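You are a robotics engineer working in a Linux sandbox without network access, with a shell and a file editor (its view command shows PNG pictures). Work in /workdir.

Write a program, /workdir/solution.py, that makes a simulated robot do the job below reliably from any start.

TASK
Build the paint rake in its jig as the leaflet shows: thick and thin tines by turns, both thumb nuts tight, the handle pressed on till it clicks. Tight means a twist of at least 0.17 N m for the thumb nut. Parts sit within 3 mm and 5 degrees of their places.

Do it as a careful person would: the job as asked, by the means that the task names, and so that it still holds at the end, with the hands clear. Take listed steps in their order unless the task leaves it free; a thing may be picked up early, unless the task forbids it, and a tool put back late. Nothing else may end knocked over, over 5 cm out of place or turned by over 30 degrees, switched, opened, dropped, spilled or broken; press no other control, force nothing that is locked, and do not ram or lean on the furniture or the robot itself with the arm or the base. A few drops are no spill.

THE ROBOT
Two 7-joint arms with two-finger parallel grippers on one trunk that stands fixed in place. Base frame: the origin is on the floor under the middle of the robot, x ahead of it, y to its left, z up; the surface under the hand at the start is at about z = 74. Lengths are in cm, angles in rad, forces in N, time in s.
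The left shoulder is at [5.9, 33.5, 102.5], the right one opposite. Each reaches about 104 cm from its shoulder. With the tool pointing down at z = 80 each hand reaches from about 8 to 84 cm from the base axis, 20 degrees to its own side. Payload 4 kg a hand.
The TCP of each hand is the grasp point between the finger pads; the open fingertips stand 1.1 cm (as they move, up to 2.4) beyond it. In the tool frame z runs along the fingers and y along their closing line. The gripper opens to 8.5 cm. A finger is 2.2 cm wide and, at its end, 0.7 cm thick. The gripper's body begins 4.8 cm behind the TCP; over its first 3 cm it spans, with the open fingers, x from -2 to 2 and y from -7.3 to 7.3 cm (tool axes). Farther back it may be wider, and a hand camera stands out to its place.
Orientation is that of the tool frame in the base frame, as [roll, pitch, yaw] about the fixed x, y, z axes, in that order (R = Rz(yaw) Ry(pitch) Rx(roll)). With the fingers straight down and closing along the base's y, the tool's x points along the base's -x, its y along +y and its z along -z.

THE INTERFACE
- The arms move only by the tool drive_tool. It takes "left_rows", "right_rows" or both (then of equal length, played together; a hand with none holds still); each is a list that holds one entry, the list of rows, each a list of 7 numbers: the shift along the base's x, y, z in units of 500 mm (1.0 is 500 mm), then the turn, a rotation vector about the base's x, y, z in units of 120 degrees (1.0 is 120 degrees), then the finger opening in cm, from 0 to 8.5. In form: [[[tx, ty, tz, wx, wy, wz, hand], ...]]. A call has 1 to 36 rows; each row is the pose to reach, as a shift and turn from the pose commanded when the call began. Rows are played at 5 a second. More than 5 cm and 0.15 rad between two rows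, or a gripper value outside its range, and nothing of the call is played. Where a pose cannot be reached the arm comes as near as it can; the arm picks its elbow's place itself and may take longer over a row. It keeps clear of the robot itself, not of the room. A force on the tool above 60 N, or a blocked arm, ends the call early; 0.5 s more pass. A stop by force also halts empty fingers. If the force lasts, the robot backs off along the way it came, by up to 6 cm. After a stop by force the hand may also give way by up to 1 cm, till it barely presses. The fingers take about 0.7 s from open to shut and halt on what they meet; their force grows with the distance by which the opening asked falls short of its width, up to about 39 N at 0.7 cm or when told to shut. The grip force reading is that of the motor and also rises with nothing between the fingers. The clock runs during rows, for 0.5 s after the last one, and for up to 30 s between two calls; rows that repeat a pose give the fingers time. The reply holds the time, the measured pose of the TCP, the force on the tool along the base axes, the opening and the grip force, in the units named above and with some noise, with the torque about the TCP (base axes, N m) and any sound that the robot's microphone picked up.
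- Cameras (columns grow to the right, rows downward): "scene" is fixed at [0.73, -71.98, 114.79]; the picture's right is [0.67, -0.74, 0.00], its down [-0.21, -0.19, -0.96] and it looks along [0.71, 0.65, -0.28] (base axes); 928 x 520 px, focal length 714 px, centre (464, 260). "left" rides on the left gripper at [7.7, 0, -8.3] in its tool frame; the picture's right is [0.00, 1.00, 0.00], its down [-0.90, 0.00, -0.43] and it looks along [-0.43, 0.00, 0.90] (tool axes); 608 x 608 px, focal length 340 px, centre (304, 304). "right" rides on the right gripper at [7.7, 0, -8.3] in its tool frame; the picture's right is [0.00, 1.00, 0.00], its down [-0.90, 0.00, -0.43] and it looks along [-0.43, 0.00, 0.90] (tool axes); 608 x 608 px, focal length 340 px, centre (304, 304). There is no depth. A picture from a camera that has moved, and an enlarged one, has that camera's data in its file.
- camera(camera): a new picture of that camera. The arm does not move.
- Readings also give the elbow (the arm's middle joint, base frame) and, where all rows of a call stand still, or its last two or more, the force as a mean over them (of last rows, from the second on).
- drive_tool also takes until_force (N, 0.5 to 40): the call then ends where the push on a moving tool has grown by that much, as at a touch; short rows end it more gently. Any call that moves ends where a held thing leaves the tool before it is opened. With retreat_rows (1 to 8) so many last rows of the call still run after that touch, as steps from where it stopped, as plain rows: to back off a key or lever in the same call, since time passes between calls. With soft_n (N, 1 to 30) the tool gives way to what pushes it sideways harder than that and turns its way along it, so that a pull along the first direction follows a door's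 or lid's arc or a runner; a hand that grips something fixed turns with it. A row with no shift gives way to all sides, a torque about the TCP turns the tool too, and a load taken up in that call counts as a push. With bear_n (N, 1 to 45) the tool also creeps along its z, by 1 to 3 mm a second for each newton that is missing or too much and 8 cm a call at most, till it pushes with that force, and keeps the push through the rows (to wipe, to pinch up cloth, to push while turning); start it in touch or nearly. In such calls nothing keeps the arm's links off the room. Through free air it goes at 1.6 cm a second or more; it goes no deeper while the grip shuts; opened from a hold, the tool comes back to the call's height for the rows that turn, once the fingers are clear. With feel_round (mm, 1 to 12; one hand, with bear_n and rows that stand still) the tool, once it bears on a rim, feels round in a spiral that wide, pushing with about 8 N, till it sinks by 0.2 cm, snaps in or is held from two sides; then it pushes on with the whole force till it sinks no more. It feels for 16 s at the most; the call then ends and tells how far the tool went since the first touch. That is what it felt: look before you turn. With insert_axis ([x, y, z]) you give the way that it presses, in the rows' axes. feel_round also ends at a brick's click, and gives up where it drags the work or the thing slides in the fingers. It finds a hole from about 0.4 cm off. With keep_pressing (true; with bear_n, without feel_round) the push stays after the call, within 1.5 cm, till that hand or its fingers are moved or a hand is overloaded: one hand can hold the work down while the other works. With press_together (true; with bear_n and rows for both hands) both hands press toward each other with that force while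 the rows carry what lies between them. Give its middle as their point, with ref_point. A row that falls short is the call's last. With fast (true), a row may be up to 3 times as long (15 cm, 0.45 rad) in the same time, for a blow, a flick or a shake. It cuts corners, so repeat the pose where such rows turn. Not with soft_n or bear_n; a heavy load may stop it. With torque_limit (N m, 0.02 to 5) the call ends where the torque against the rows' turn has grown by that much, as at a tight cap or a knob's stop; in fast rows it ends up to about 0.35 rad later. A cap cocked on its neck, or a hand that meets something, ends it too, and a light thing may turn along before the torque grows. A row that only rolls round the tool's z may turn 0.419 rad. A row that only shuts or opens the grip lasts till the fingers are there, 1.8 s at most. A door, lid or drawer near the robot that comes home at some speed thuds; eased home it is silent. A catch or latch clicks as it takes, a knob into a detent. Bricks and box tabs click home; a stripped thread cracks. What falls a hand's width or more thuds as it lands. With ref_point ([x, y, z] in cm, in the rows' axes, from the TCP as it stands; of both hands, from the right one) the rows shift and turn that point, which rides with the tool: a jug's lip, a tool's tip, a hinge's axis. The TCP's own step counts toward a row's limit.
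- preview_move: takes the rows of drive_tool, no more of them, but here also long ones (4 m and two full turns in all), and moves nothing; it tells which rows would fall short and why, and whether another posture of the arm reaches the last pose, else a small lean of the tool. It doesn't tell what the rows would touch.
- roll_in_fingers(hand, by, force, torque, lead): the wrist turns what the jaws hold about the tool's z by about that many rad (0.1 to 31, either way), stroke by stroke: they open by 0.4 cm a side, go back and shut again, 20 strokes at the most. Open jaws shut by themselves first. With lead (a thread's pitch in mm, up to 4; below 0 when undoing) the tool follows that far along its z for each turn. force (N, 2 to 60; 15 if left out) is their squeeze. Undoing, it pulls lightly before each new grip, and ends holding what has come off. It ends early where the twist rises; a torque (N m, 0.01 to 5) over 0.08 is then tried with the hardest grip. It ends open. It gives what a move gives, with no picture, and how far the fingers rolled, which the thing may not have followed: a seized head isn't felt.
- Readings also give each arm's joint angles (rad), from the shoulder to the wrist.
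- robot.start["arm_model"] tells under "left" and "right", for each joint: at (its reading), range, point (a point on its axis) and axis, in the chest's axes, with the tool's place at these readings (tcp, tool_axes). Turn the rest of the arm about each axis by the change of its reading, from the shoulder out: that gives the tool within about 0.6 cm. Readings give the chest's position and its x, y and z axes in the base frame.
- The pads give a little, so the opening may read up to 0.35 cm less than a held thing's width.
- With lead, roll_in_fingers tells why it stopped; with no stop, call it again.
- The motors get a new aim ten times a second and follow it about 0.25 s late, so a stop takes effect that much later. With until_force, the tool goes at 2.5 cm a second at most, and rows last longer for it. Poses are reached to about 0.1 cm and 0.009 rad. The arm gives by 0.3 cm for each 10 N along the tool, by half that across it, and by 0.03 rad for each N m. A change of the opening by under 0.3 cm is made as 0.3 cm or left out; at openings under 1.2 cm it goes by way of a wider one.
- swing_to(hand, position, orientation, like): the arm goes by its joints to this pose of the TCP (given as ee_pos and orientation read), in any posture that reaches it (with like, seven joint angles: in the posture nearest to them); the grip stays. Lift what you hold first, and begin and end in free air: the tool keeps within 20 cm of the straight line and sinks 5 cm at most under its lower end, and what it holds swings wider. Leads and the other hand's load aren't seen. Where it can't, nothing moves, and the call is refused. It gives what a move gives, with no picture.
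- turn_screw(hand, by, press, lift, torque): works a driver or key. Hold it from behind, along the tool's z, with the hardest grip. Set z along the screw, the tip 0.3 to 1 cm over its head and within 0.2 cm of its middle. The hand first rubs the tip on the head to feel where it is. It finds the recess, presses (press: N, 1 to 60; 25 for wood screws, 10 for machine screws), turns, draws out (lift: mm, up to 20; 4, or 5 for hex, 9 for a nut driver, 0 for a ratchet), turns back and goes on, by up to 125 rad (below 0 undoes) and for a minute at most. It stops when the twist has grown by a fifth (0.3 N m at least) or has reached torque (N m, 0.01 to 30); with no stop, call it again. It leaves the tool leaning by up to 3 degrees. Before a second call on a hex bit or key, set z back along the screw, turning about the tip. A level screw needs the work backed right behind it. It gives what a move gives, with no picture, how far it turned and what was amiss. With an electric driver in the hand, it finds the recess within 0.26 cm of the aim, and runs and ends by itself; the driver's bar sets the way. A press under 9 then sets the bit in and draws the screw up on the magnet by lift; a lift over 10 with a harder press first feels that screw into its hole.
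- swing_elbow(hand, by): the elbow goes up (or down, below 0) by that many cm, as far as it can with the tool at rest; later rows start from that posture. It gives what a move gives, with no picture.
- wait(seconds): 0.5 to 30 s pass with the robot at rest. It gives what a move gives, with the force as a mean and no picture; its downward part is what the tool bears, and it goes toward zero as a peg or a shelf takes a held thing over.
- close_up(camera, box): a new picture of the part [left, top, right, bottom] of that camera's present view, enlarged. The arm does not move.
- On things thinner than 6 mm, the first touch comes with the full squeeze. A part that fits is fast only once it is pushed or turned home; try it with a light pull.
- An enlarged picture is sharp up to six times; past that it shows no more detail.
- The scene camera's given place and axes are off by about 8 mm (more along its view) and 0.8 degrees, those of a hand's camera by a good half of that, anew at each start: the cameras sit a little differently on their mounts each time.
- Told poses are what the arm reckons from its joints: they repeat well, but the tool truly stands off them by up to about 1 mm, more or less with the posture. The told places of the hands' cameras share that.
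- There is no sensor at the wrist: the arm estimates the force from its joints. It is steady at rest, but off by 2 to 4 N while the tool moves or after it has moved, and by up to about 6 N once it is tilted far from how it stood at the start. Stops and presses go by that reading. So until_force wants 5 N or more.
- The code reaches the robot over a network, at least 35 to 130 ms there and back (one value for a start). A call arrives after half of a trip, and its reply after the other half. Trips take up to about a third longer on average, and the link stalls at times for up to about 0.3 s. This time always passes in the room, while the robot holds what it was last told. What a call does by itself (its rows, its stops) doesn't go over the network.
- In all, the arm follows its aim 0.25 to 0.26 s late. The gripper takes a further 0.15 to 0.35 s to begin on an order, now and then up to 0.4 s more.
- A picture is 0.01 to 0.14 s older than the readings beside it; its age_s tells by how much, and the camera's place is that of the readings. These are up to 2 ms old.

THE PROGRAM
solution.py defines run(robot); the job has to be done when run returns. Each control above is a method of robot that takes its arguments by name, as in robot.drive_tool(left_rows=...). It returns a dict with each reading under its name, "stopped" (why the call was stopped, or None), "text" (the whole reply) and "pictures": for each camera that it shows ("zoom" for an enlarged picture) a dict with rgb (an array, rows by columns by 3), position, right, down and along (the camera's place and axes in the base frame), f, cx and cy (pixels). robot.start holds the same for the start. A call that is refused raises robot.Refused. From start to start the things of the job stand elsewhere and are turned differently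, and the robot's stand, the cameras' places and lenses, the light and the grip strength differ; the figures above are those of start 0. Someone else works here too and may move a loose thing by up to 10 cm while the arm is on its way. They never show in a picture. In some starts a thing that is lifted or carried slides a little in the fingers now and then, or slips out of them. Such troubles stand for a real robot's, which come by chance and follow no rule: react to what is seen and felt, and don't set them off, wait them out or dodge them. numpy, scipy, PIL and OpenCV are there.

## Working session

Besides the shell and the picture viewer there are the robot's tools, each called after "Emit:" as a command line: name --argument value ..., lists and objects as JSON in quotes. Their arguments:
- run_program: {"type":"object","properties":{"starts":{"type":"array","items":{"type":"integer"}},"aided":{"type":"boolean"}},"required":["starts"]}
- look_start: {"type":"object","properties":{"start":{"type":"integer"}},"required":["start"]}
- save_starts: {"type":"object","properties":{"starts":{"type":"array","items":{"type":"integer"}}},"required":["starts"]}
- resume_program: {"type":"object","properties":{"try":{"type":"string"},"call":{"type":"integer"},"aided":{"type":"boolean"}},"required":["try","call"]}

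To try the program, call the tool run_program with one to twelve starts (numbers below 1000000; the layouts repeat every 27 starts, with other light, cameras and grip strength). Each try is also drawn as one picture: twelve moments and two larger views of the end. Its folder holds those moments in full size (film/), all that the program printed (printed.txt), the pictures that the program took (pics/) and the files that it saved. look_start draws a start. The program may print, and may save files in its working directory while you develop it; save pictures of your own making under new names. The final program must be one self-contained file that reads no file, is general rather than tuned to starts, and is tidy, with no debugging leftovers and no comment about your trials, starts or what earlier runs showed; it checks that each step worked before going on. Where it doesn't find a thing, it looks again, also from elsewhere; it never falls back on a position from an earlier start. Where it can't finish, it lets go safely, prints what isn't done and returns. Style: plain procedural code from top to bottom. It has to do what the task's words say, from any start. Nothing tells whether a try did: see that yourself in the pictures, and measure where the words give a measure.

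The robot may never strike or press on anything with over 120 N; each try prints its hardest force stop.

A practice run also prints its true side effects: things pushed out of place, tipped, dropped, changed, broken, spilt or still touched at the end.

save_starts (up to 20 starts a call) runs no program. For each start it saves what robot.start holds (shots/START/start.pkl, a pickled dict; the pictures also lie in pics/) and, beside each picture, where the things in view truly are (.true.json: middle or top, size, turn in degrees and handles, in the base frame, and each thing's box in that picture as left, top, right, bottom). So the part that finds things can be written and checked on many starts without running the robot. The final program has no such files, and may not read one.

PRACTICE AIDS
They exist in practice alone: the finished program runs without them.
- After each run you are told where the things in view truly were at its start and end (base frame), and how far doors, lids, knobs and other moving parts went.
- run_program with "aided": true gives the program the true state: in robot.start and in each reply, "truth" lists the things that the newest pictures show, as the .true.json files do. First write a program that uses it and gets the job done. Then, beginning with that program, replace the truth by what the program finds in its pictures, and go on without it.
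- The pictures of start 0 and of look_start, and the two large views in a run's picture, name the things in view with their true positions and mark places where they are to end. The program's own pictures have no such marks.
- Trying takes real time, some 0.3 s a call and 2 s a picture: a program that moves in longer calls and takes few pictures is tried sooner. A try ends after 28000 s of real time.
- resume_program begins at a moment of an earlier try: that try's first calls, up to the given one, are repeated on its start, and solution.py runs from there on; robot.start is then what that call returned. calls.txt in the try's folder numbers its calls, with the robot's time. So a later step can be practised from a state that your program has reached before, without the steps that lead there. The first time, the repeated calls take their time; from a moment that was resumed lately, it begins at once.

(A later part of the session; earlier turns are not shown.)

View /workdir/dev/r0.png

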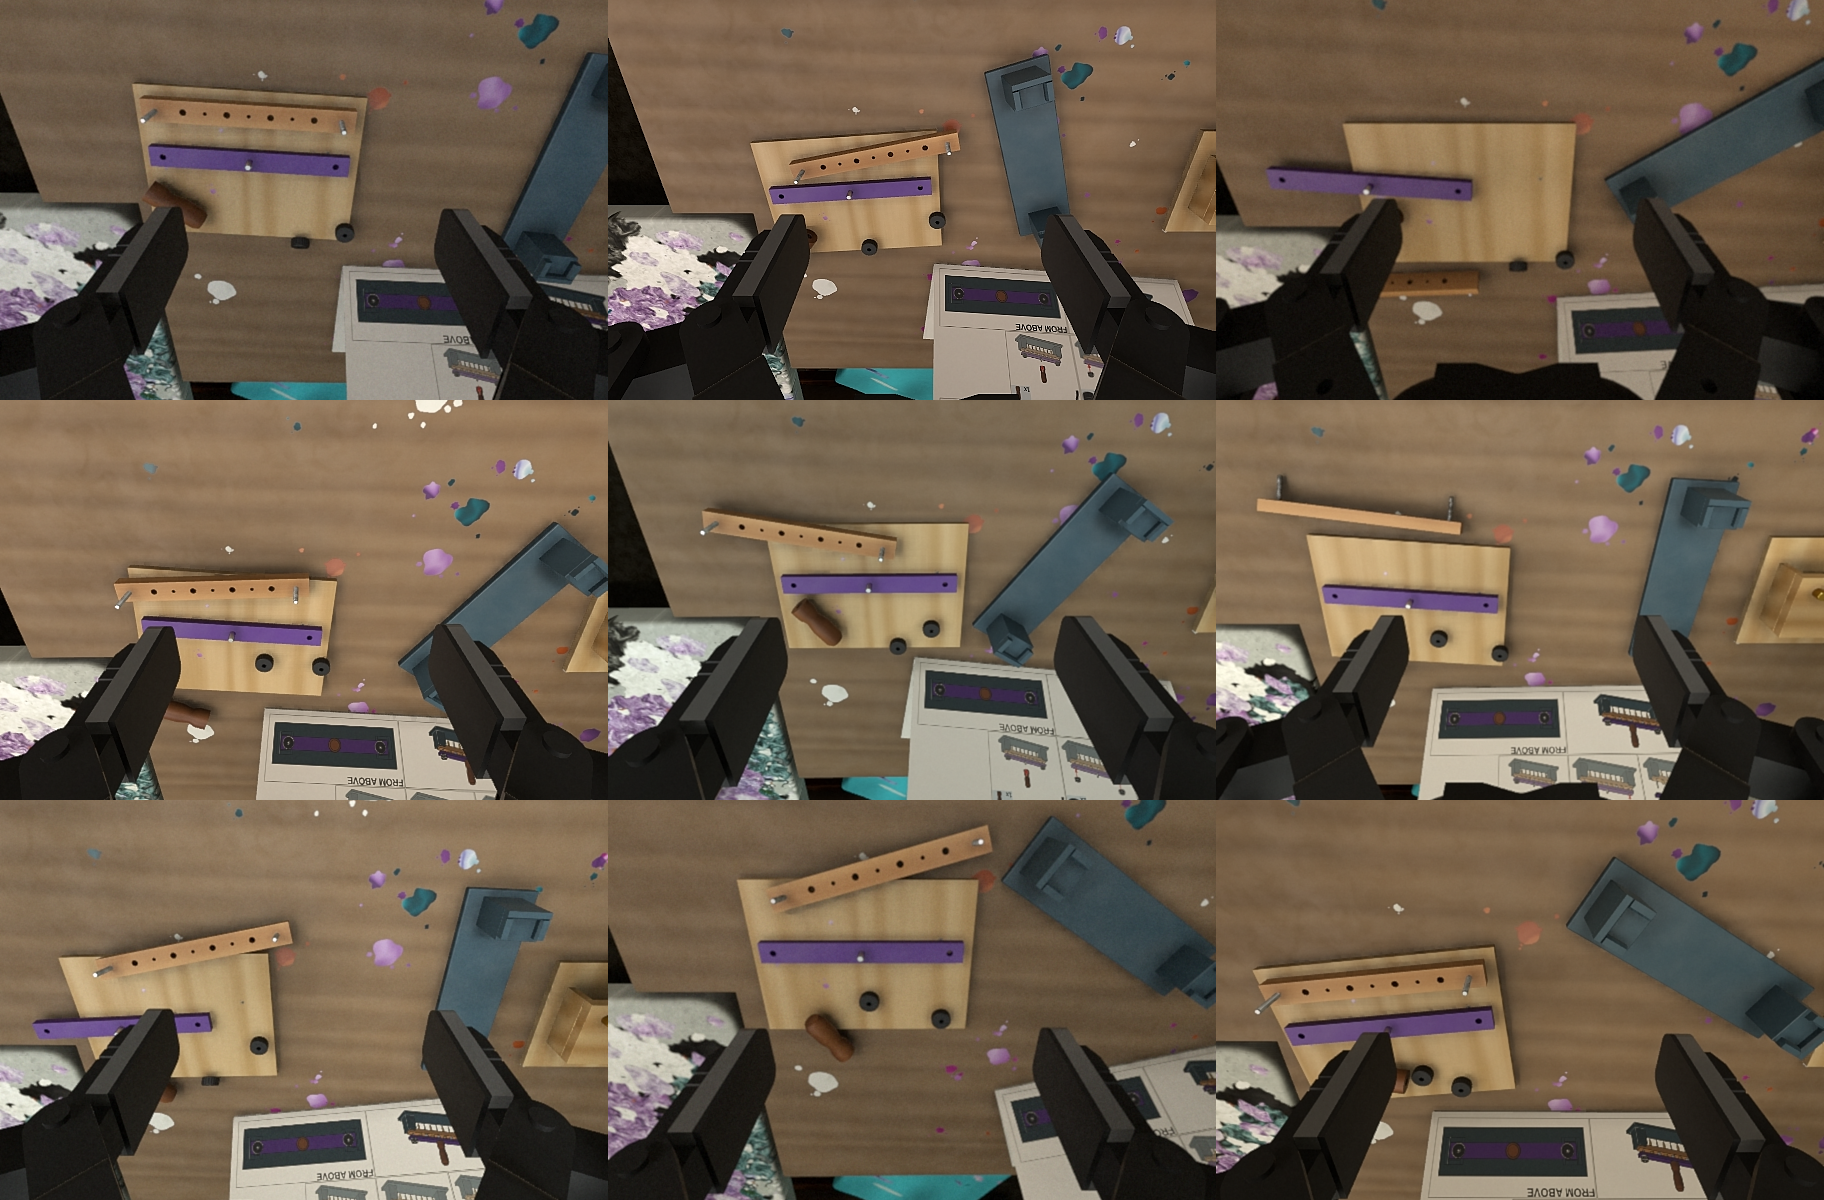

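View /workdir/dev/r1.png

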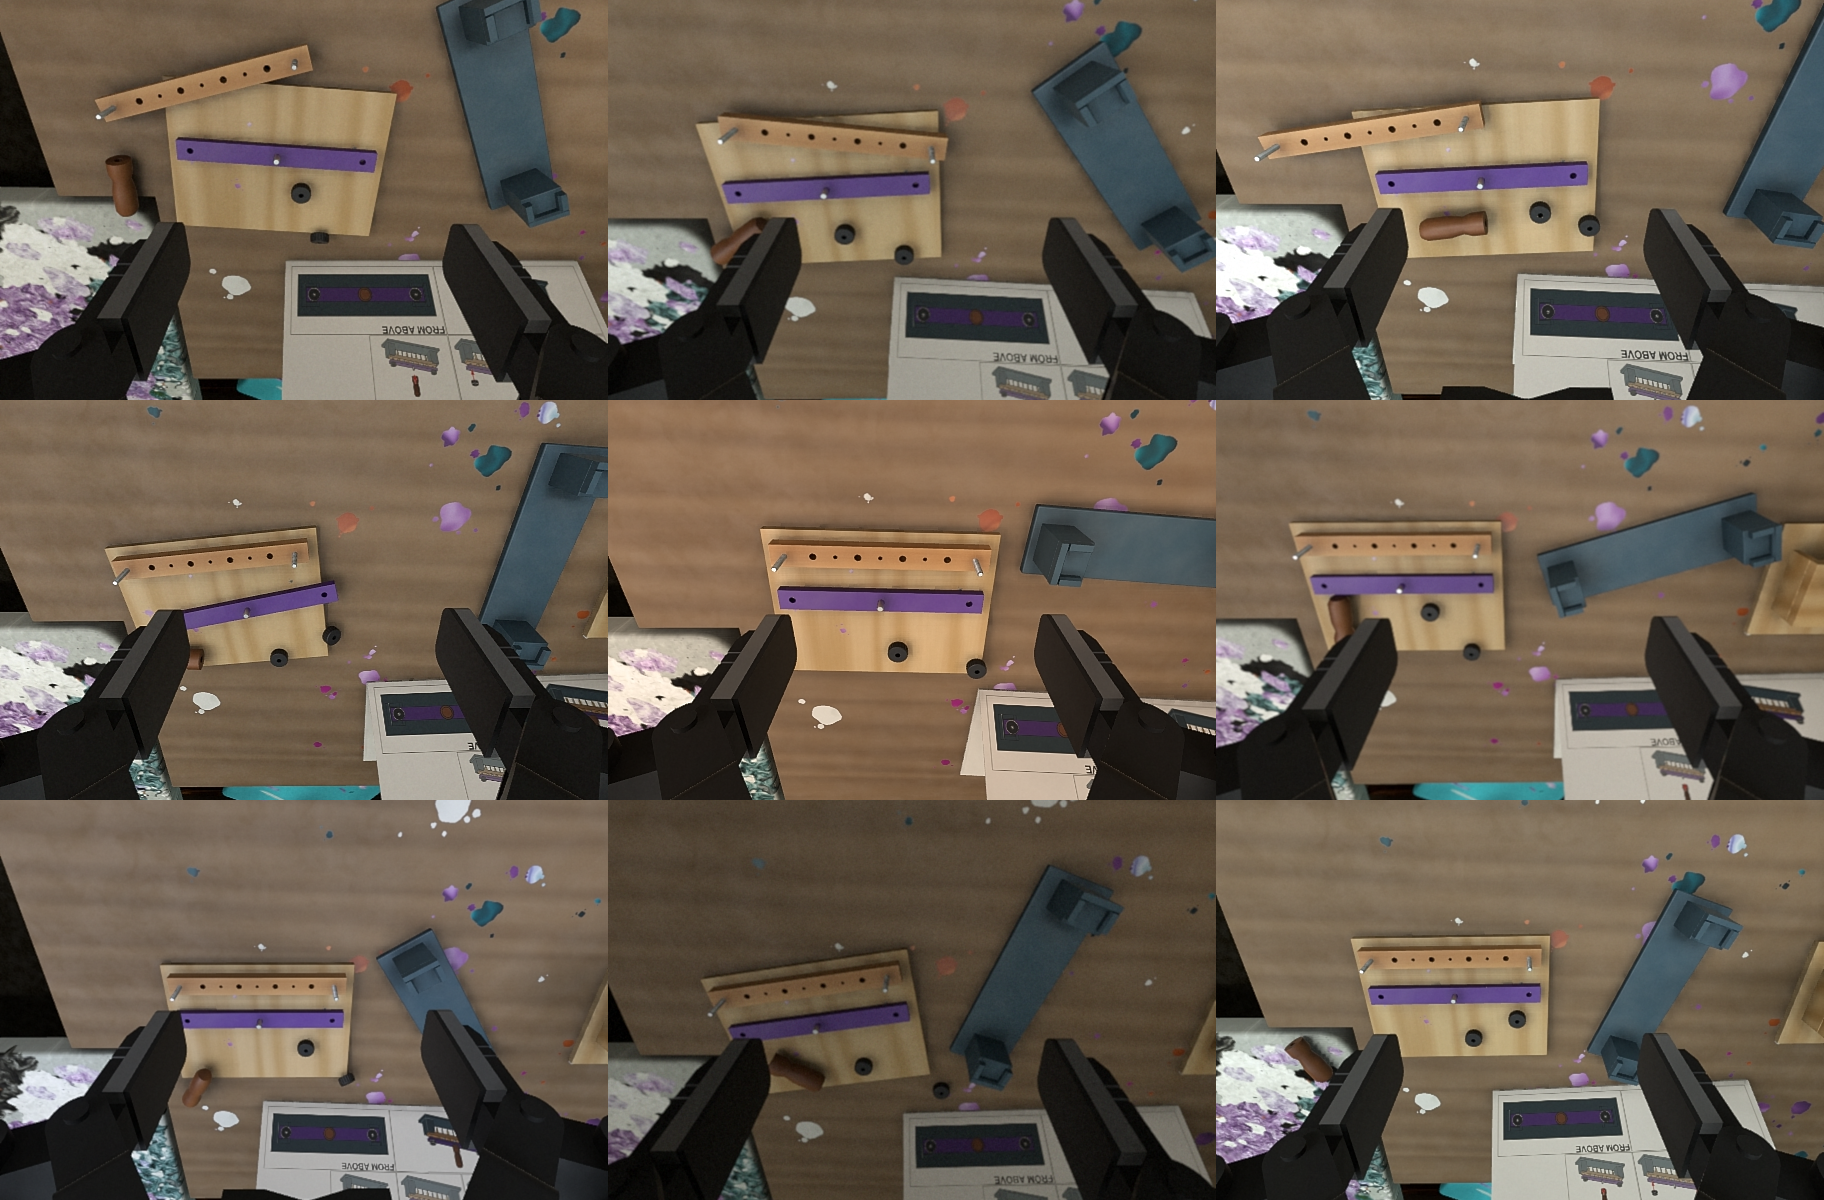

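View /workdir/dev/r2.png

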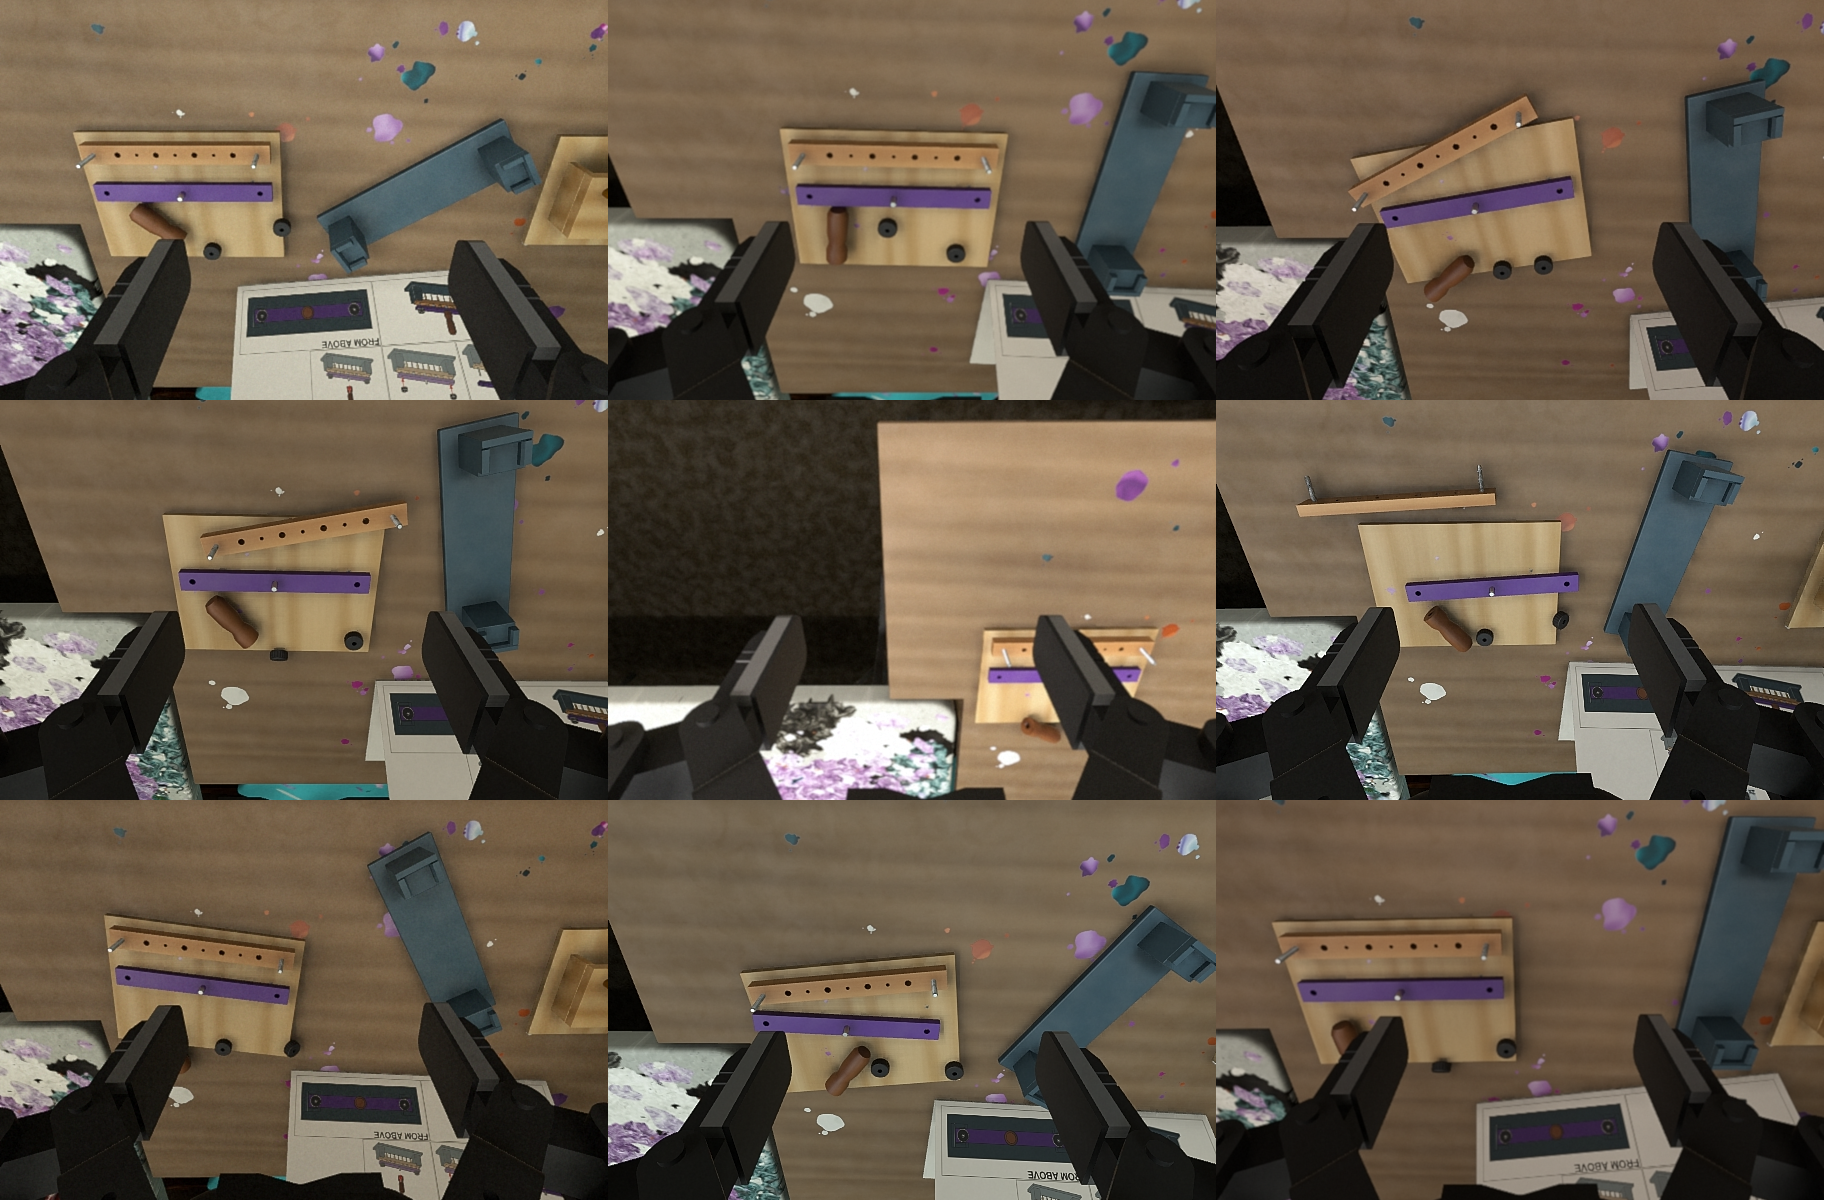

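```bash
cd /workdir; cat > solution.py <<'E'
import numpy as np
def run(robot):
    r=robot.close_up(camera='scene',box=[380,110,650,360]); print(r['text']); print({k:(v if k!='rgb' else v.shape) for k,v in r['pictures']['zoom'].items()})
    robot.close_up(camera='scene',box=[400,130,530,260])
    robot.close_up(camera='scene',box=[500,140,630,270])
    robot.close_up(camera='scene',box=[440,240,590,350])
    robot.close_up(camera='scene',box=[430,340,720,520])
    robot.close_up(camera='scene',box=[180,240,440,380])
    r=robot.close_up(camera='right',box=[130,200,370,440]);print({k:(v if k!='rgb' else v.shape) for k,v in r['pictures']['zoom'].items()})
    robot.close_up(camera='left',box=[270,200,500,430])
    robot.close_up(camera='left',box=[80,170,320,430])
    r=robot.close_up(camera='left',box=[120,410,330,608])
    print(r['text'])
    print([a for a in dir(robot) if not a.startswith('_')])
E
```

```text
(no output)
```

Emit:
run_program --starts '[0]' --aided true

```text
start 0: the program ran to its end; ended at 2 s after 10 calls; force stops 0; side effects: none; picture: runs/003_start0/film.png
truly, at the start (base frame, cm): rake jig middle [60.5, 6.4, 77.3], turned 173.0 degrees; rake spine middle [53.3, -31.8, 77.1], turned -93.0 degrees; thick tine middle [57.5, 21.4, 77.6], turned -90.0 degrees; thin tine middle [62.5, 34.6, 77.6], turned -90.0 degrees; thick tine middle [57.5, 34.6, 77.6], turned -90.0 degrees; thin tine middle [62.5, 25.8, 77.6], turned -90.0 degrees; thick tine middle [62.5, 30.2, 77.6], turned -90.0 degrees; thin tine middle [57.5, 25.8, 77.6], turned -90.0 degrees; thick tine middle [57.5, 30.2, 77.6], turned -90.0 degrees; clamp bar middle [59.1, -32.2, 76.1], turned -93.0 degrees; thumb nut middle [69.7, -20.4, 75.5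], turned -20.0 degrees; thumb nut middle [71.7, -26.3, 75.2], turned -156.0 degrees; rake handle middle [65.2, -41.7, 76.3], turned 52.0 degrees; parts board middle [60.5, 28.0, 76.5], turned -90.0 degrees; parts board middle [60.8, -32.3, 74.4], turned -93.0 degrees; paint-stained t-shirt middle [66.0, 53.5, 79.4], its own corners (two of the hem, then the upper outer ends) [[68.1, 62.9, 74.2], [67.7, 59.2, 74.1], [58.2, 63.3, 76.1], [64.4, 63.0, 74.2]], the middle of its top edge [66.2, 48.6, 83.9], 12% lying open
truly, at the end (base frame, cm): rake jig middle [60.5, 6.4, 77.3], turned 173.0 degrees; rake spine middle [53.3, -31.8, 77.1], turned -93.0 degrees; thick tine middle [57.5, 21.4, 77.6], turned -90.0 degrees; thin tine middle [62.5, 34.6, 77.6], turned -90.0 degrees; thick tine middle [57.5, 34.6, 77.6], turned -90.0 degrees; thin tine middle [62.5, 25.8, 77.6], turned -90.0 degrees; thick tine middle [62.5, 30.2, 77.6], turned -90.0 degrees; thin tine middle [57.5, 25.8, 77.6], turned -90.0 degrees; thick tine middle [57.5, 30.2, 77.6], turned -90.0 degrees; clamp bar middle [59.1, -32.2, 76.1], turned -93.0 degrees; thumb nut middle [69.7, -20.4, 75.5], turned -20.0 degrees; thumb nut middle [71.7, -26.3, 75.2], turned -156.0 degrees; rake handle middle [65.2, -41.7, 76.3], turned 52.0 degrees; parts board middle [60.5, 28.0, 76.5], turned -90.0 degrees; parts board middle [60.8, -32.3, 74.4], turned -93.0 degrees; paint-stained t-shirt middle [66.0, 53.5, 79.4], its own corners (two of the hem, then the upper outer ends) [[68.1, 62.9, 74.2], [67.7, 59.2, 74.1], [58.2, 63.3, 76.1], [64.4, 63.0, 74.2]], the middle of its top edge [66.2, 48.6, 83.9], 12% lying open
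2.08 times; it has an f, cx and cy of its own
{'position': array([  0.73, -71.98, 114.79]), 'right': array([ 0.6744, -0.7383,  0.    ]), 'down': array([-0.2092, -0.1911, -0.959 ]), 'along': array([ 0.7081,  0.6468, -0.2834]), 'f': 1485.8, 'cx': 357.9, 'cy': 312.0, 'age_s': 0.051, 'rgb': (520, 928, 3)}
{'position': array([ 40.58, -25.16, 111.68]), 'right': array([3.4e-03, 1.0e+00, 5.0e-04]), 'down': array([ 0.9028, -0.0033,  0.4301]), 'along': array([ 0.4301, -0.0011, -0.9028]), 'f': 860.9, 'cx': 440.8, 'cy': 263.5, 'age_s': 0.047, 'rgb': (608, 608, 3)}
2.90 times; it has an f, cx and cy of its own
['Refused', 'start']
```

```bash
cd /workdir; ls -R runs/003_start0; cat runs/003_start0/calls.txt; cat runs/003_start0/printed.txt | head -20
```

```text
runs/003_start0:
calls.txt
film
film.png
pics
printed.txt
solution.py

runs/003_start0/film:
00_0s.png
01_0s.png
02_0s.png
03_0s.png
04_0s.png
05_0s.png
06_2s.png
07_2s.png
08_2s.png
09_2s.png
10_2s.png
11_2s.png

runs/003_start0/pics:
000_left.json
000_left.png
000_right.json
000_right.png
000_scene.json
000_scene.png
001_zoom.json
001_zoom.png
002_zoom.json
002_zoom.png
003_zoom.json
003_zoom.png
004_zoom.json
004_zoom.png
005_zoom.json
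005_zoom.png
006_zoom.json
006_zoom.png
007_zoom.json
007_zoom.png
008_zoom.json
008_zoom.png
009_zoom.json
009_zoom.png
010_zoom.json
010_zoom.png
1 0.1 s close_up
2 0.3 s close_up
3 0.5 s close_up
4 0.6 s close_up
5 0.8 s close_up
6 0.9 s close_up
7 1.1 s close_up
8 1.3 s close_up
9 1.5 s close_up
10 1.6 s close_up
2.08 times; it has an f, cx and cy of its own
{'position': array([  0.73, -71.98, 114.79]), 'right': array([ 0.6744, -0.7383,  0.    ]), 'down': array([-0.2092, -0.1911, -0.959 ]), 'along': array([ 0.7081,  0.6468, -0.2834]), 'f': 1485.8, 'cx': 357.9, 'cy': 312.0, 'age_s': 0.051, 'rgb': (520, 928, 3)}
{'position': array([ 40.58, -25.16, 111.68]), 'right': array([3.4e-03, 1.0e+00, 5.0e-04]), 'down': array([ 0.9028, -0.0033,  0.4301]), 'along': array([ 0.4301, -0.0011, -0.9028]), 'f': 860.9, 'cx': 440.8, 'cy': 263.5, 'age_s': 0.047, 'rgb': (608, 608, 3)}
2.90 times; it has an f, cx and cy of its own
['Refused', 'start']
```

View /workdir/runs/003_start0/film.png

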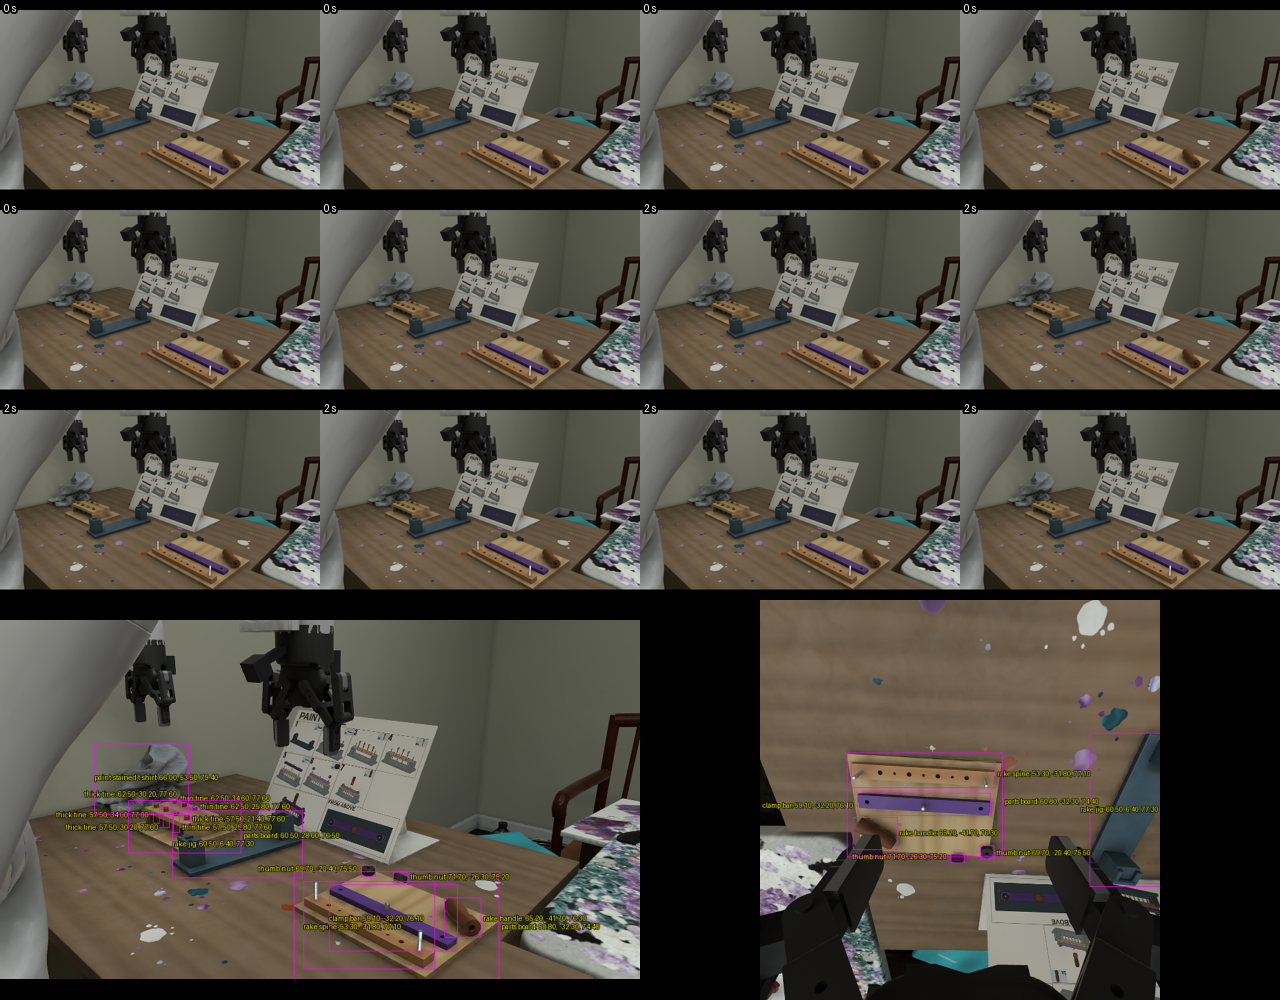

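View /workdir/runs/003_start0/pics/001_zoom.png

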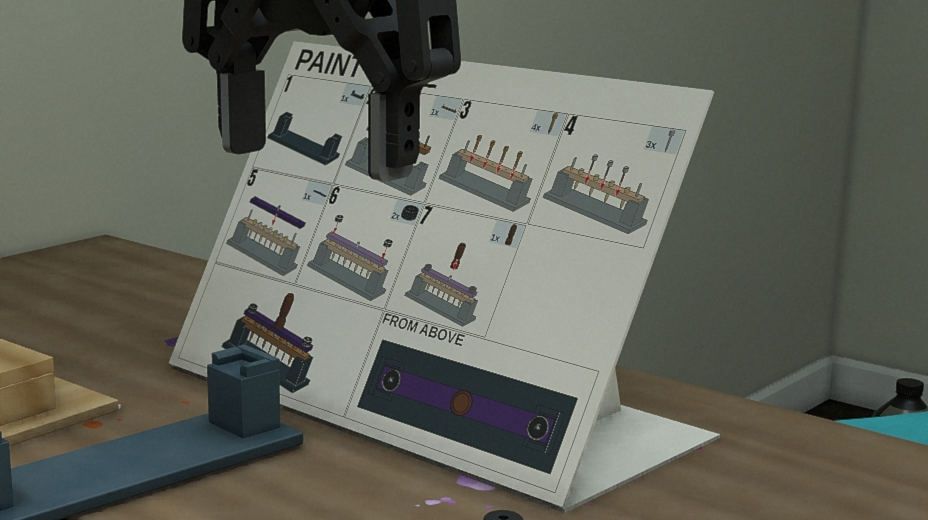

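View /workdir/runs/003_start0/pics/005_zoom.png

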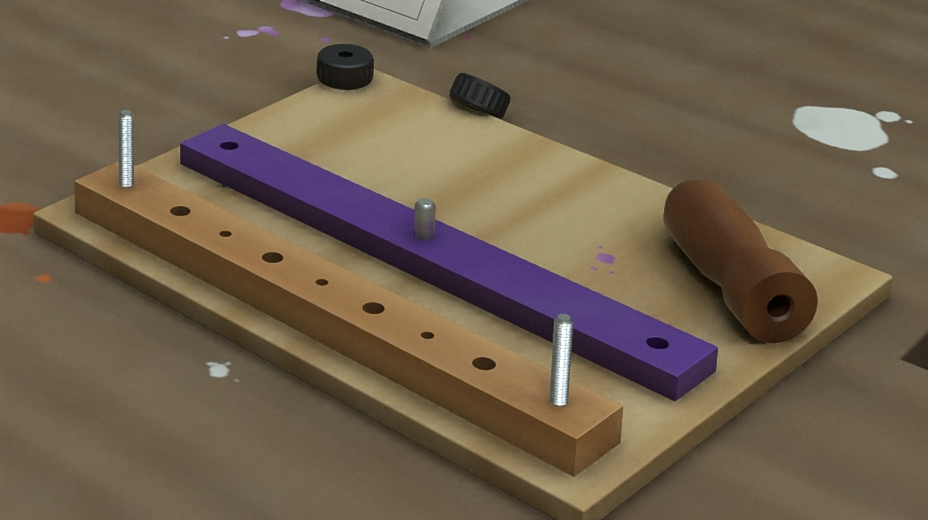

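View /workdir/runs/003_start0/pics/006_zoom.png

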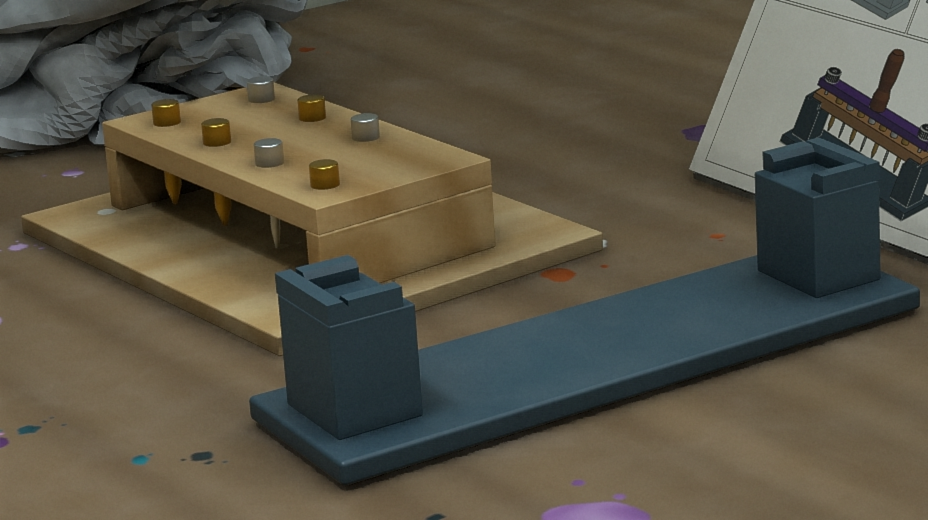

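```bash
cd /workdir; cat > dev/x1.py <<'E'
import numpy as np, time, pickle, os
from scipy.spatial.transform import Rotation as Rot
S={}
def note(r):
    for k in r:
        if k!='pictures': S[k]=r[k]
    return r
def pose(h):
    return np.array(S[h+'_ee_pos']), Rot.from_euler('xyz',S[h+'_orientation']).as_matrix()
def down(psi,tilt=0,az=0):
    psi=np.radians(psi)
    R=np.array([[np.cos(psi),np.sin(psi),0],[np.sin(psi),-np.cos(psi),0],[0,0,-1]])
    az=np.radians(az)
    return Rot.from_rotvec(np.radians(tilt)*np.array([np.sin(az),-np.cos(az),0])).as_matrix()@R
OP={'left':8.5,'right':8.5}
def move(robot,h,p,R,op=None,**kw):
    p0,R0=pose(h)
    d=np.array(p)-p0; w=Rot.from_matrix(R@R0.T).as_rotvec()
    n=int(max(np.linalg.norm(d)/4.0,np.linalg.norm(w)/0.14))+1
    if op is not None: OP[h]=op
    rows=[[*(d*(i+1)/n/50),*(w*(i+1)/n/np.radians(120)),OP[h]] for i in range(n)]
    t=time.time()
    r=note(robot.drive_tool(**{h+'_rows':[rows]},**kw))
    p1,R1=pose(h)
    print(h,'err',np.round(p1-p,2),np.round(Rot.from_matrix(R1@R.T).as_rotvec(),4),r['stopped'],list(r['pictures']),round(time.time()-t,2),S[h+'_joint angles'],S['t'])
    return r
LOG=[]
def snap(robot,h,box=None):
    t=time.time()
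    r=robot.camera(camera=h) if box is None else robot.close_up(camera=h,box=box)
    note(r)
    pic=list(r['pictures'].values())[0]
    print('snap',len(LOG),list(r.keys()) if not LOG else '',round(time.time()-t,2))
    LOG.append(dict(hand=h,pic=dict(pic),pose=pose(h) if h!='scene' else None,q=S.get(h+'_joint angles')))
    return pic
def run(robot):
    note(robot.start)
    print(os.getcwd(),os.listdir('.'))
    for h,sg,c in (('right',-1,np.array([52,-26,96.])),('left',1,np.array([52,22,96.]))):
        r=move(robot,h,c,down(180)); print(r['text'])
        snap(robot,h)
        for a in (60,120,180,240):
            move(robot,h,c,down(180+sg*a)); snap(robot,h)
        move(robot,h,c+[0,0,8],down(180+sg*180)); snap(robot,h)
        move(robot,h,c+[3,0,0],down(180+sg*180,25,0)); snap(robot,h)
        move(robot,h,c+[0,0,0],down(180+sg*120,20,90)); snap(robot,h)
        move(robot,h,c+[0,0,0],down(180+sg*90,20,-90)); snap(robot,h)
        move(robot,h,c+[-6,0,-3],down(180,20,0)); snap(robot,h)
        move(robot,h,c+[4,0,-5],down(180)); snap(robot,h)
        move(robot,h,c+[4,0,-5],down(180),op=0); move(robot,h,c+[4,0,-5],down(180),op=0); snap(robot,h)
        snap(robot,'scene')
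        move(robot,h,[40,sg*35,105],down(180),op=8.5)
    pickle.dump(LOG,open('log.pkl','wb'))
E
cp dev/x1.py solution.py
```

```text
(no output)
```

Emit:
run_program --starts '[0]'

```text
start 0: the program ran to its end; ended at 58 s after 54 calls; force stops 0; side effects: none; picture: runs/004_start0/film.png
truly, at the start (base frame, cm): rake jig middle [60.5, 6.4, 77.3], turned 173.0 degrees; rake spine middle [53.3, -31.8, 77.1], turned -93.0 degrees; thick tine middle [57.5, 21.4, 77.6], turned -90.0 degrees; thin tine middle [62.5, 34.6, 77.6], turned -90.0 degrees; thick tine middle [57.5, 34.6, 77.6], turned -90.0 degrees; thin tine middle [62.5, 25.8, 77.6], turned -90.0 degrees; thick tine middle [62.5, 30.2, 77.6], turned -90.0 degrees; thin tine middle [57.5, 25.8, 77.6], turned -90.0 degrees; thick tine middle [57.5, 30.2, 77.6], turned -90.0 degrees; clamp bar middle [59.1, -32.2, 76.1], turned -93.0 degrees; thumb nut middle [69.7, -20.4, 75.5], turned -20.0 degrees; thumb nut middle [71.7, -26.3, 75.2], turned -156.0 degrees; rake handle middle [65.2, -41.7, 76.3], turned 52.0 degrees; parts board middle [60.5, 28.0, 76.5], turned -90.0 degrees; parts board middle [60.8, -32.3, 74.4], turned -93.0 degrees; paint-stained t-shirt middle [66.0, 53.5, 79.4], its own corners (two of the hem, then the upper outer ends) [[68.1, 62.9, 74.2], [67.7, 59.2, 74.1], [58.2, 63.3, 76.1], [64.4, 63.0, 74.2]], the middle of its top edge [66.2, 48.6, 83.9], 12% lying open
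truly, at the end (base frame, cm): rake jig middle [60.5, 6.4, 77.3], turned 173.0 degrees; rake spine middle [53.3, -31.8, 77.1], turned -93.0 degrees; thick tine middle [57.5, 21.4, 77.6], turned -90.0 degrees; thin tine middle [62.5, 34.6, 77.6], turned -90.0 degrees; thick tine middle [57.5, 34.6, 77.6], turned -90.0 degrees; thin tine middle [62.5, 25.8, 77.6], turned -90.0 degrees; thick tine middle [62.5, 30.2, 77.6], turned -90.0 degrees; thin tine middle [57.5, 25.8, 77.6], turned -90.0 degrees; thick tine middle [57.5, 30.2, 77.6], turned -90.0 degrees; clamp bar middle [59.1, -32.2, 76.1], turned -93.0 degrees; thumb nut middle [69.7, -20.4, 75.5], turned -20.0 degrees; thumb nut middle [71.7, -26.3, 75.2], turned -156.0 degrees; rake handle middle [65.2, -41.7, 76.3], turned 52.0 degrees; parts board middle [60.5, 28.0, 76.5], turned -90.0 degrees; parts board middle [60.8, -32.3, 74.4], turned -93.0 degrees; paint-stained t-shirt middle [66.0, 53.5, 79.4], its own corners (two of the hem, then the upper outer ends) [[68.1, 62.9, 74.2], [67.7, 59.2, 74.1], [58.2, 63.3, 76.1], [64.4, 63.0, 74.2]], the middle of its top edge [66.2, 48.6, 83.9], 12% lying open
6.02]
left_orientation: [-3.142, -0.002, -3.141]
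left_ft_force: [1.2, -1.4, 0.8]
left_moment: [0.2, 0.07, -0.01]
left_opening: 8.53
left_finger_force: 0.1
left_joint angles: [-0.161, 0.543, -0.623, 1.524, 0.332, 1.183, 2.623]
left_elbow: [27.1, 37.1, 138.71]
right_ee_pos: [39.93, -34.98, 105.03]
right_orientation: [-3.136, -0.004, 3.14]
right_ft_force: [-0.9, 1.1, 0.8]
right_moment: [-0.23, -0.13, -0.04]
right_opening: 8.5
right_finger_force: 0.1
right_joint angles: [-1.079, 0.667, -1.749, 1.723, 0.654, 1.566, 2.414]
right_elbow: [16.92, -56.11, 135.9]
left joints allow a turn about the tool's z of: [1.047, -6.283]
chest position: [-0.0, 0.01, 102.49]
chest axes: [[1.0, 0.0, 0.0], [0.0, 1.0, 0.0], [0.0, 0.0, 1.0]]
snap 13  0.54
left err [-0.04 -0.05 -0.03] [ 0.0043 -0.0006  0.0014] None [] 0.6 [-0.005, 0.494, -0.368, 1.532, 0.192, 1.152, 1.689] 32.1
snap 14  0.54
left err [0.   0.06 0.05] [-0.0025  0.0004  0.0022] None [] 0.65 [0.145, 0.468, -0.127, 1.538, 0.061, 1.14, 0.763] 34.5
snap 15  0.46
left err [-0.02 -0.09 -0.01] [-0.0004  0.     -0.007 ] None [] 0.56 [0.305, 0.461, 0.108, 1.545, -0.054, 1.14, -0.178] 36.9
snap 16  0.46
left err [ 0.02  0.09 -0.03] [-0.0027  0.0034  0.0038] None [] 0.56 [0.459, 0.473, 0.351, 1.55, -0.175, 1.154, -1.124] 39.3
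snap 17  0.53
left err [ 0.   -0.02  0.01] [ 0.0016 -0.007  -0.003 ] None [] 0.54 [0.337, 0.396, 0.155, 1.381, -0.059, 1.363, -0.176] 41.7
snap 18  0.43
left err [ 0.04 -0.04 -0.05] [0.0004 0.0063 0.0042] None [] 0.4 [0.452, 0.298, 0.201, 1.909, 0.106, 0.527, -0.354] 43.4
snap 19  0.42
left err [0.01 0.06 0.09] [-0.0017 -0.0005 -0.003 ] None [] 0.64 [0.426, 0.555, -0.016, 1.445, 0.333, 1.307, 0.497] 46.0
snap 20  0.81
left err [-0.06  0.01  0.  ] [ 0.0001  0.0015 -0.0017] None [] 0.51 [-0.246, 0.489, -0.377, 1.611, -0.201, 1.052, 1.583] 48.2
snap 21  0.63
left err [-0.03 -0.09 -0.04] [-0.0053  0.0001 -0.0045] None [] 0.79 [-0.115, 0.251, -0.559, 2.11, 0.522, 0.548, 2.325] 51.6
snap 22  0.72
left err [0.03 0.03 0.03] [0.0046 0.005  0.0016] None [] 0.34 [-0.108, 0.675, -0.557, 1.456, 0.379, 1.126, 2.623] 53.0
snap 23  0.58
left err [-0.05  0.04 -0.09] [ 0.0006 -0.003   0.0016] None [] 0.36 [-0.113, 0.67, -0.559, 1.471, 0.379, 1.107, 2.621] 54.5
left err [ 0.04 -0.01  0.04] [ 0.0006 -0.003   0.0016] None [] 0.26 [-0.112, 0.67, -0.56, 1.466, 0.379, 1.112, 2.621] 55.3
snap 24  0.52
snap 25  0.63
left err [0.01 0.01 0.09] [ 0.0004 -0.002  -0.0016] None [] 0.6 [-0.803, 0.159, -0.853, 1.73, 0.124, 1.307, 3.067] 57.9
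```

```bash
cd /workdir; ls runs runs/*4_start0
```

```text
runs:
003_start0
004_start0

runs/004_start0:
calls.txt
film
film.png
log.pkl
pics
printed.txt
solution.py
```

```bash
cd /workdir; head -50 runs/004_start0/printed.txt | cut -c1-400; cat > dev/mont.py <<'E'
import sys,glob
from PIL import Image, ImageDraw
def mont(files,out,cols=4,w=450):
    ims=[Image.open(f).convert('RGB') if isinstance(f,str) else f for f in files]
    hs=max(int(i.height*w/i.width) for i in ims)
    rows=(len(ims)+cols-1)//cols
    M=Image.new('RGB',(cols*w,rows*hs))
    for k,i in enumerate(ims):
        i=i.resize((w,int(i.height*w/i.width)),Image.LANCZOS)
        if isinstance(files[k],str): ImageDraw.Draw(i).text((3,3),files[k].split('/')[-1],fill=(255,255,0))
        M.paste(i,((k%cols)*w,(k//cols)*hs))
    M.save(out)
if __name__=='__main__':
    mont(sys.argv[3:],'/workdir/dev/m.png',int(sys.argv[1]),int(sys.argv[2]))
E
python3 dev/mont.py 4 400 $(ls runs/004_start0/pics/*right.png | tail -12)
```

```text
/workdir/runs/004_start0 ['.link', 'solution.py', 'printed.txt', 'pics']
right err [ 0.02  0.05 -0.05] [-0.0004  0.002   0.0006] None [] 0.39 [-0.487, 0.714, -1.127, 1.541, 0.656, 1.311, 2.421] 1.2
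t: 1.2
left_ee_pos: [50.59, 19.81, 102.49]
left_orientation: [-3.142, 0.0, -3.141]
left_ft_force: [0.4, 0.1, -0.3]
left_moment: [-0.06, 0.01, -0.1]
left_opening: 8.53
left_finger_force: 0.0
left_joint angles: [-0.124, 0.469, -0.648, 1.417, 0.284, 1.349, 2.608]
left_elbow: [24.52, 36.01, 140.2]
right_ee_pos: [52.02, -25.95, 95.95]
right_orientation: [3.142, -0.002, -3.141]
right_ft_force: [-1.7, 0.4, 0.9]
right_moment: [-0.04, -0.27, 0.0]
right_opening: 8.53
right_finger_force: 0.3
right_joint angles: [-0.487, 0.714, -1.127, 1.541, 0.656, 1.311, 2.421]
right_elbow: [29.5, -46.5, 134.7]
right joints allow a turn about the tool's z of: [6.283, -1.047]
chest position: [-0.0, 0.01, 102.49]
chest axes: [[1.0, 0.0, 0.0], [0.0, 1.0, 0.0], [0.0, 0.0, 1.0]]
snap 0 ['stopped', 'text', 'taken', 'pictures'] 0.57
right err [0.05 0.   0.01] [-0.0025  0.0004 -0.0014] None [] 0.65 [-0.37, 0.593, -0.846, 1.545, 0.464, 1.218, 1.536] 3.6
snap 1  0.56
right err [-0.02 -0.09  0.06] [ 0.0032 -0.0025 -0.0032] None [] 0.59 [-0.237, 0.515, -0.592, 1.555, 0.302, 1.162, 0.63] 6.0
snap 2  0.62
right err [-0.02  0.1  -0.05] [-0.0016  0.005   0.002 ] None [] 0.57 [-0.061, 0.475, -0.319, 1.555, 0.159, 1.143, -0.29] 8.4
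snap 3  0.58
right err [-0.02 -0.03  0.  ] [ 0.0035 -0.0021 -0.0018] None [] 0.55 [0.084, 0.449, -0.091, 1.567, 0.04, 1.126, -1.23] 10.9
snap 4  0.5
right err [-0.02 -0.07  0.02] [-0.0016 -0.005   0.009 ] None [] 0.58 [-0.058, 0.401, -0.312, 1.393, 0.127, 1.361, -0.25] 13.3
snap 5  0.6
right err [0.1  0.07 0.01] [ 0.0015  0.0073 -0.0093] None [] 0.41 [-0.162, 0.319, -0.45, 1.916, 0.459, 0.56, -0.593] 14.9
snap 6  0.47
right err [-0.13 -0.07  0.02] [ 0.0044 -0.001   0.0046] None [] 0.67 [-0.73, 0.731, -1.127, 1.593, 0.342, 1.107, 0.667] 17.3
snap 7  0.5
right err [0.14 0.02 0.04] [ 0.0041 -0.0062  0.0004] None [] 0.54 [-0.157, 0.702, -0.92, 1.482, 0.808, 1.501, 0.689] 19.5
snap 8  0.72
right err [-0.09  0.03 -0.04] [-0.0071 -0.0029 -0.003 ] None [] 0.79 [-0.763, 0.648, -1.482, 2.131, 1.138, 0.963, 1.827] 22.7
snap 9  0.55
right err [-0.04  0.   -0.09] [0.0056 0.002  0.0036] None [] 0.37 [-0.487, 0.976, -1.306, 1.482, 0.939, 1.401, 2.286] 24.2
snap 10  0.48
right err [ 0.09 -0.06  0.09] [-0.0016 -0.005  -0.0056] None [] 0.32 [-0.482, 0.969, -1.3, 1.482, 0.942, 1.4, 2.276] 25.7
right err [-0.02  0.04 -0.06] [0.0056 0.002  0.0036] None [] 0.35 [-0.483, 0.974, -1.304, 1.48, 0.939, 1.4, 2.286] 26.5
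snap 11  0.43
snap 12  0.55
right err [-0.12  0.    0.05] [-0.0056 -0.002  -0.0016] None [] 0.52 [-1.087, 0.665, -1.756, 1.728, 0.656, 1.56, 2.414] 28.7
left err [0.04 0.02 0.02] [0.0004 0.002  0.0006] None [] 0.29 [-0.161, 0.543, -0.623, 1.524, 0.332, 1.183, 2.623] 29.8
t: 29.8
```

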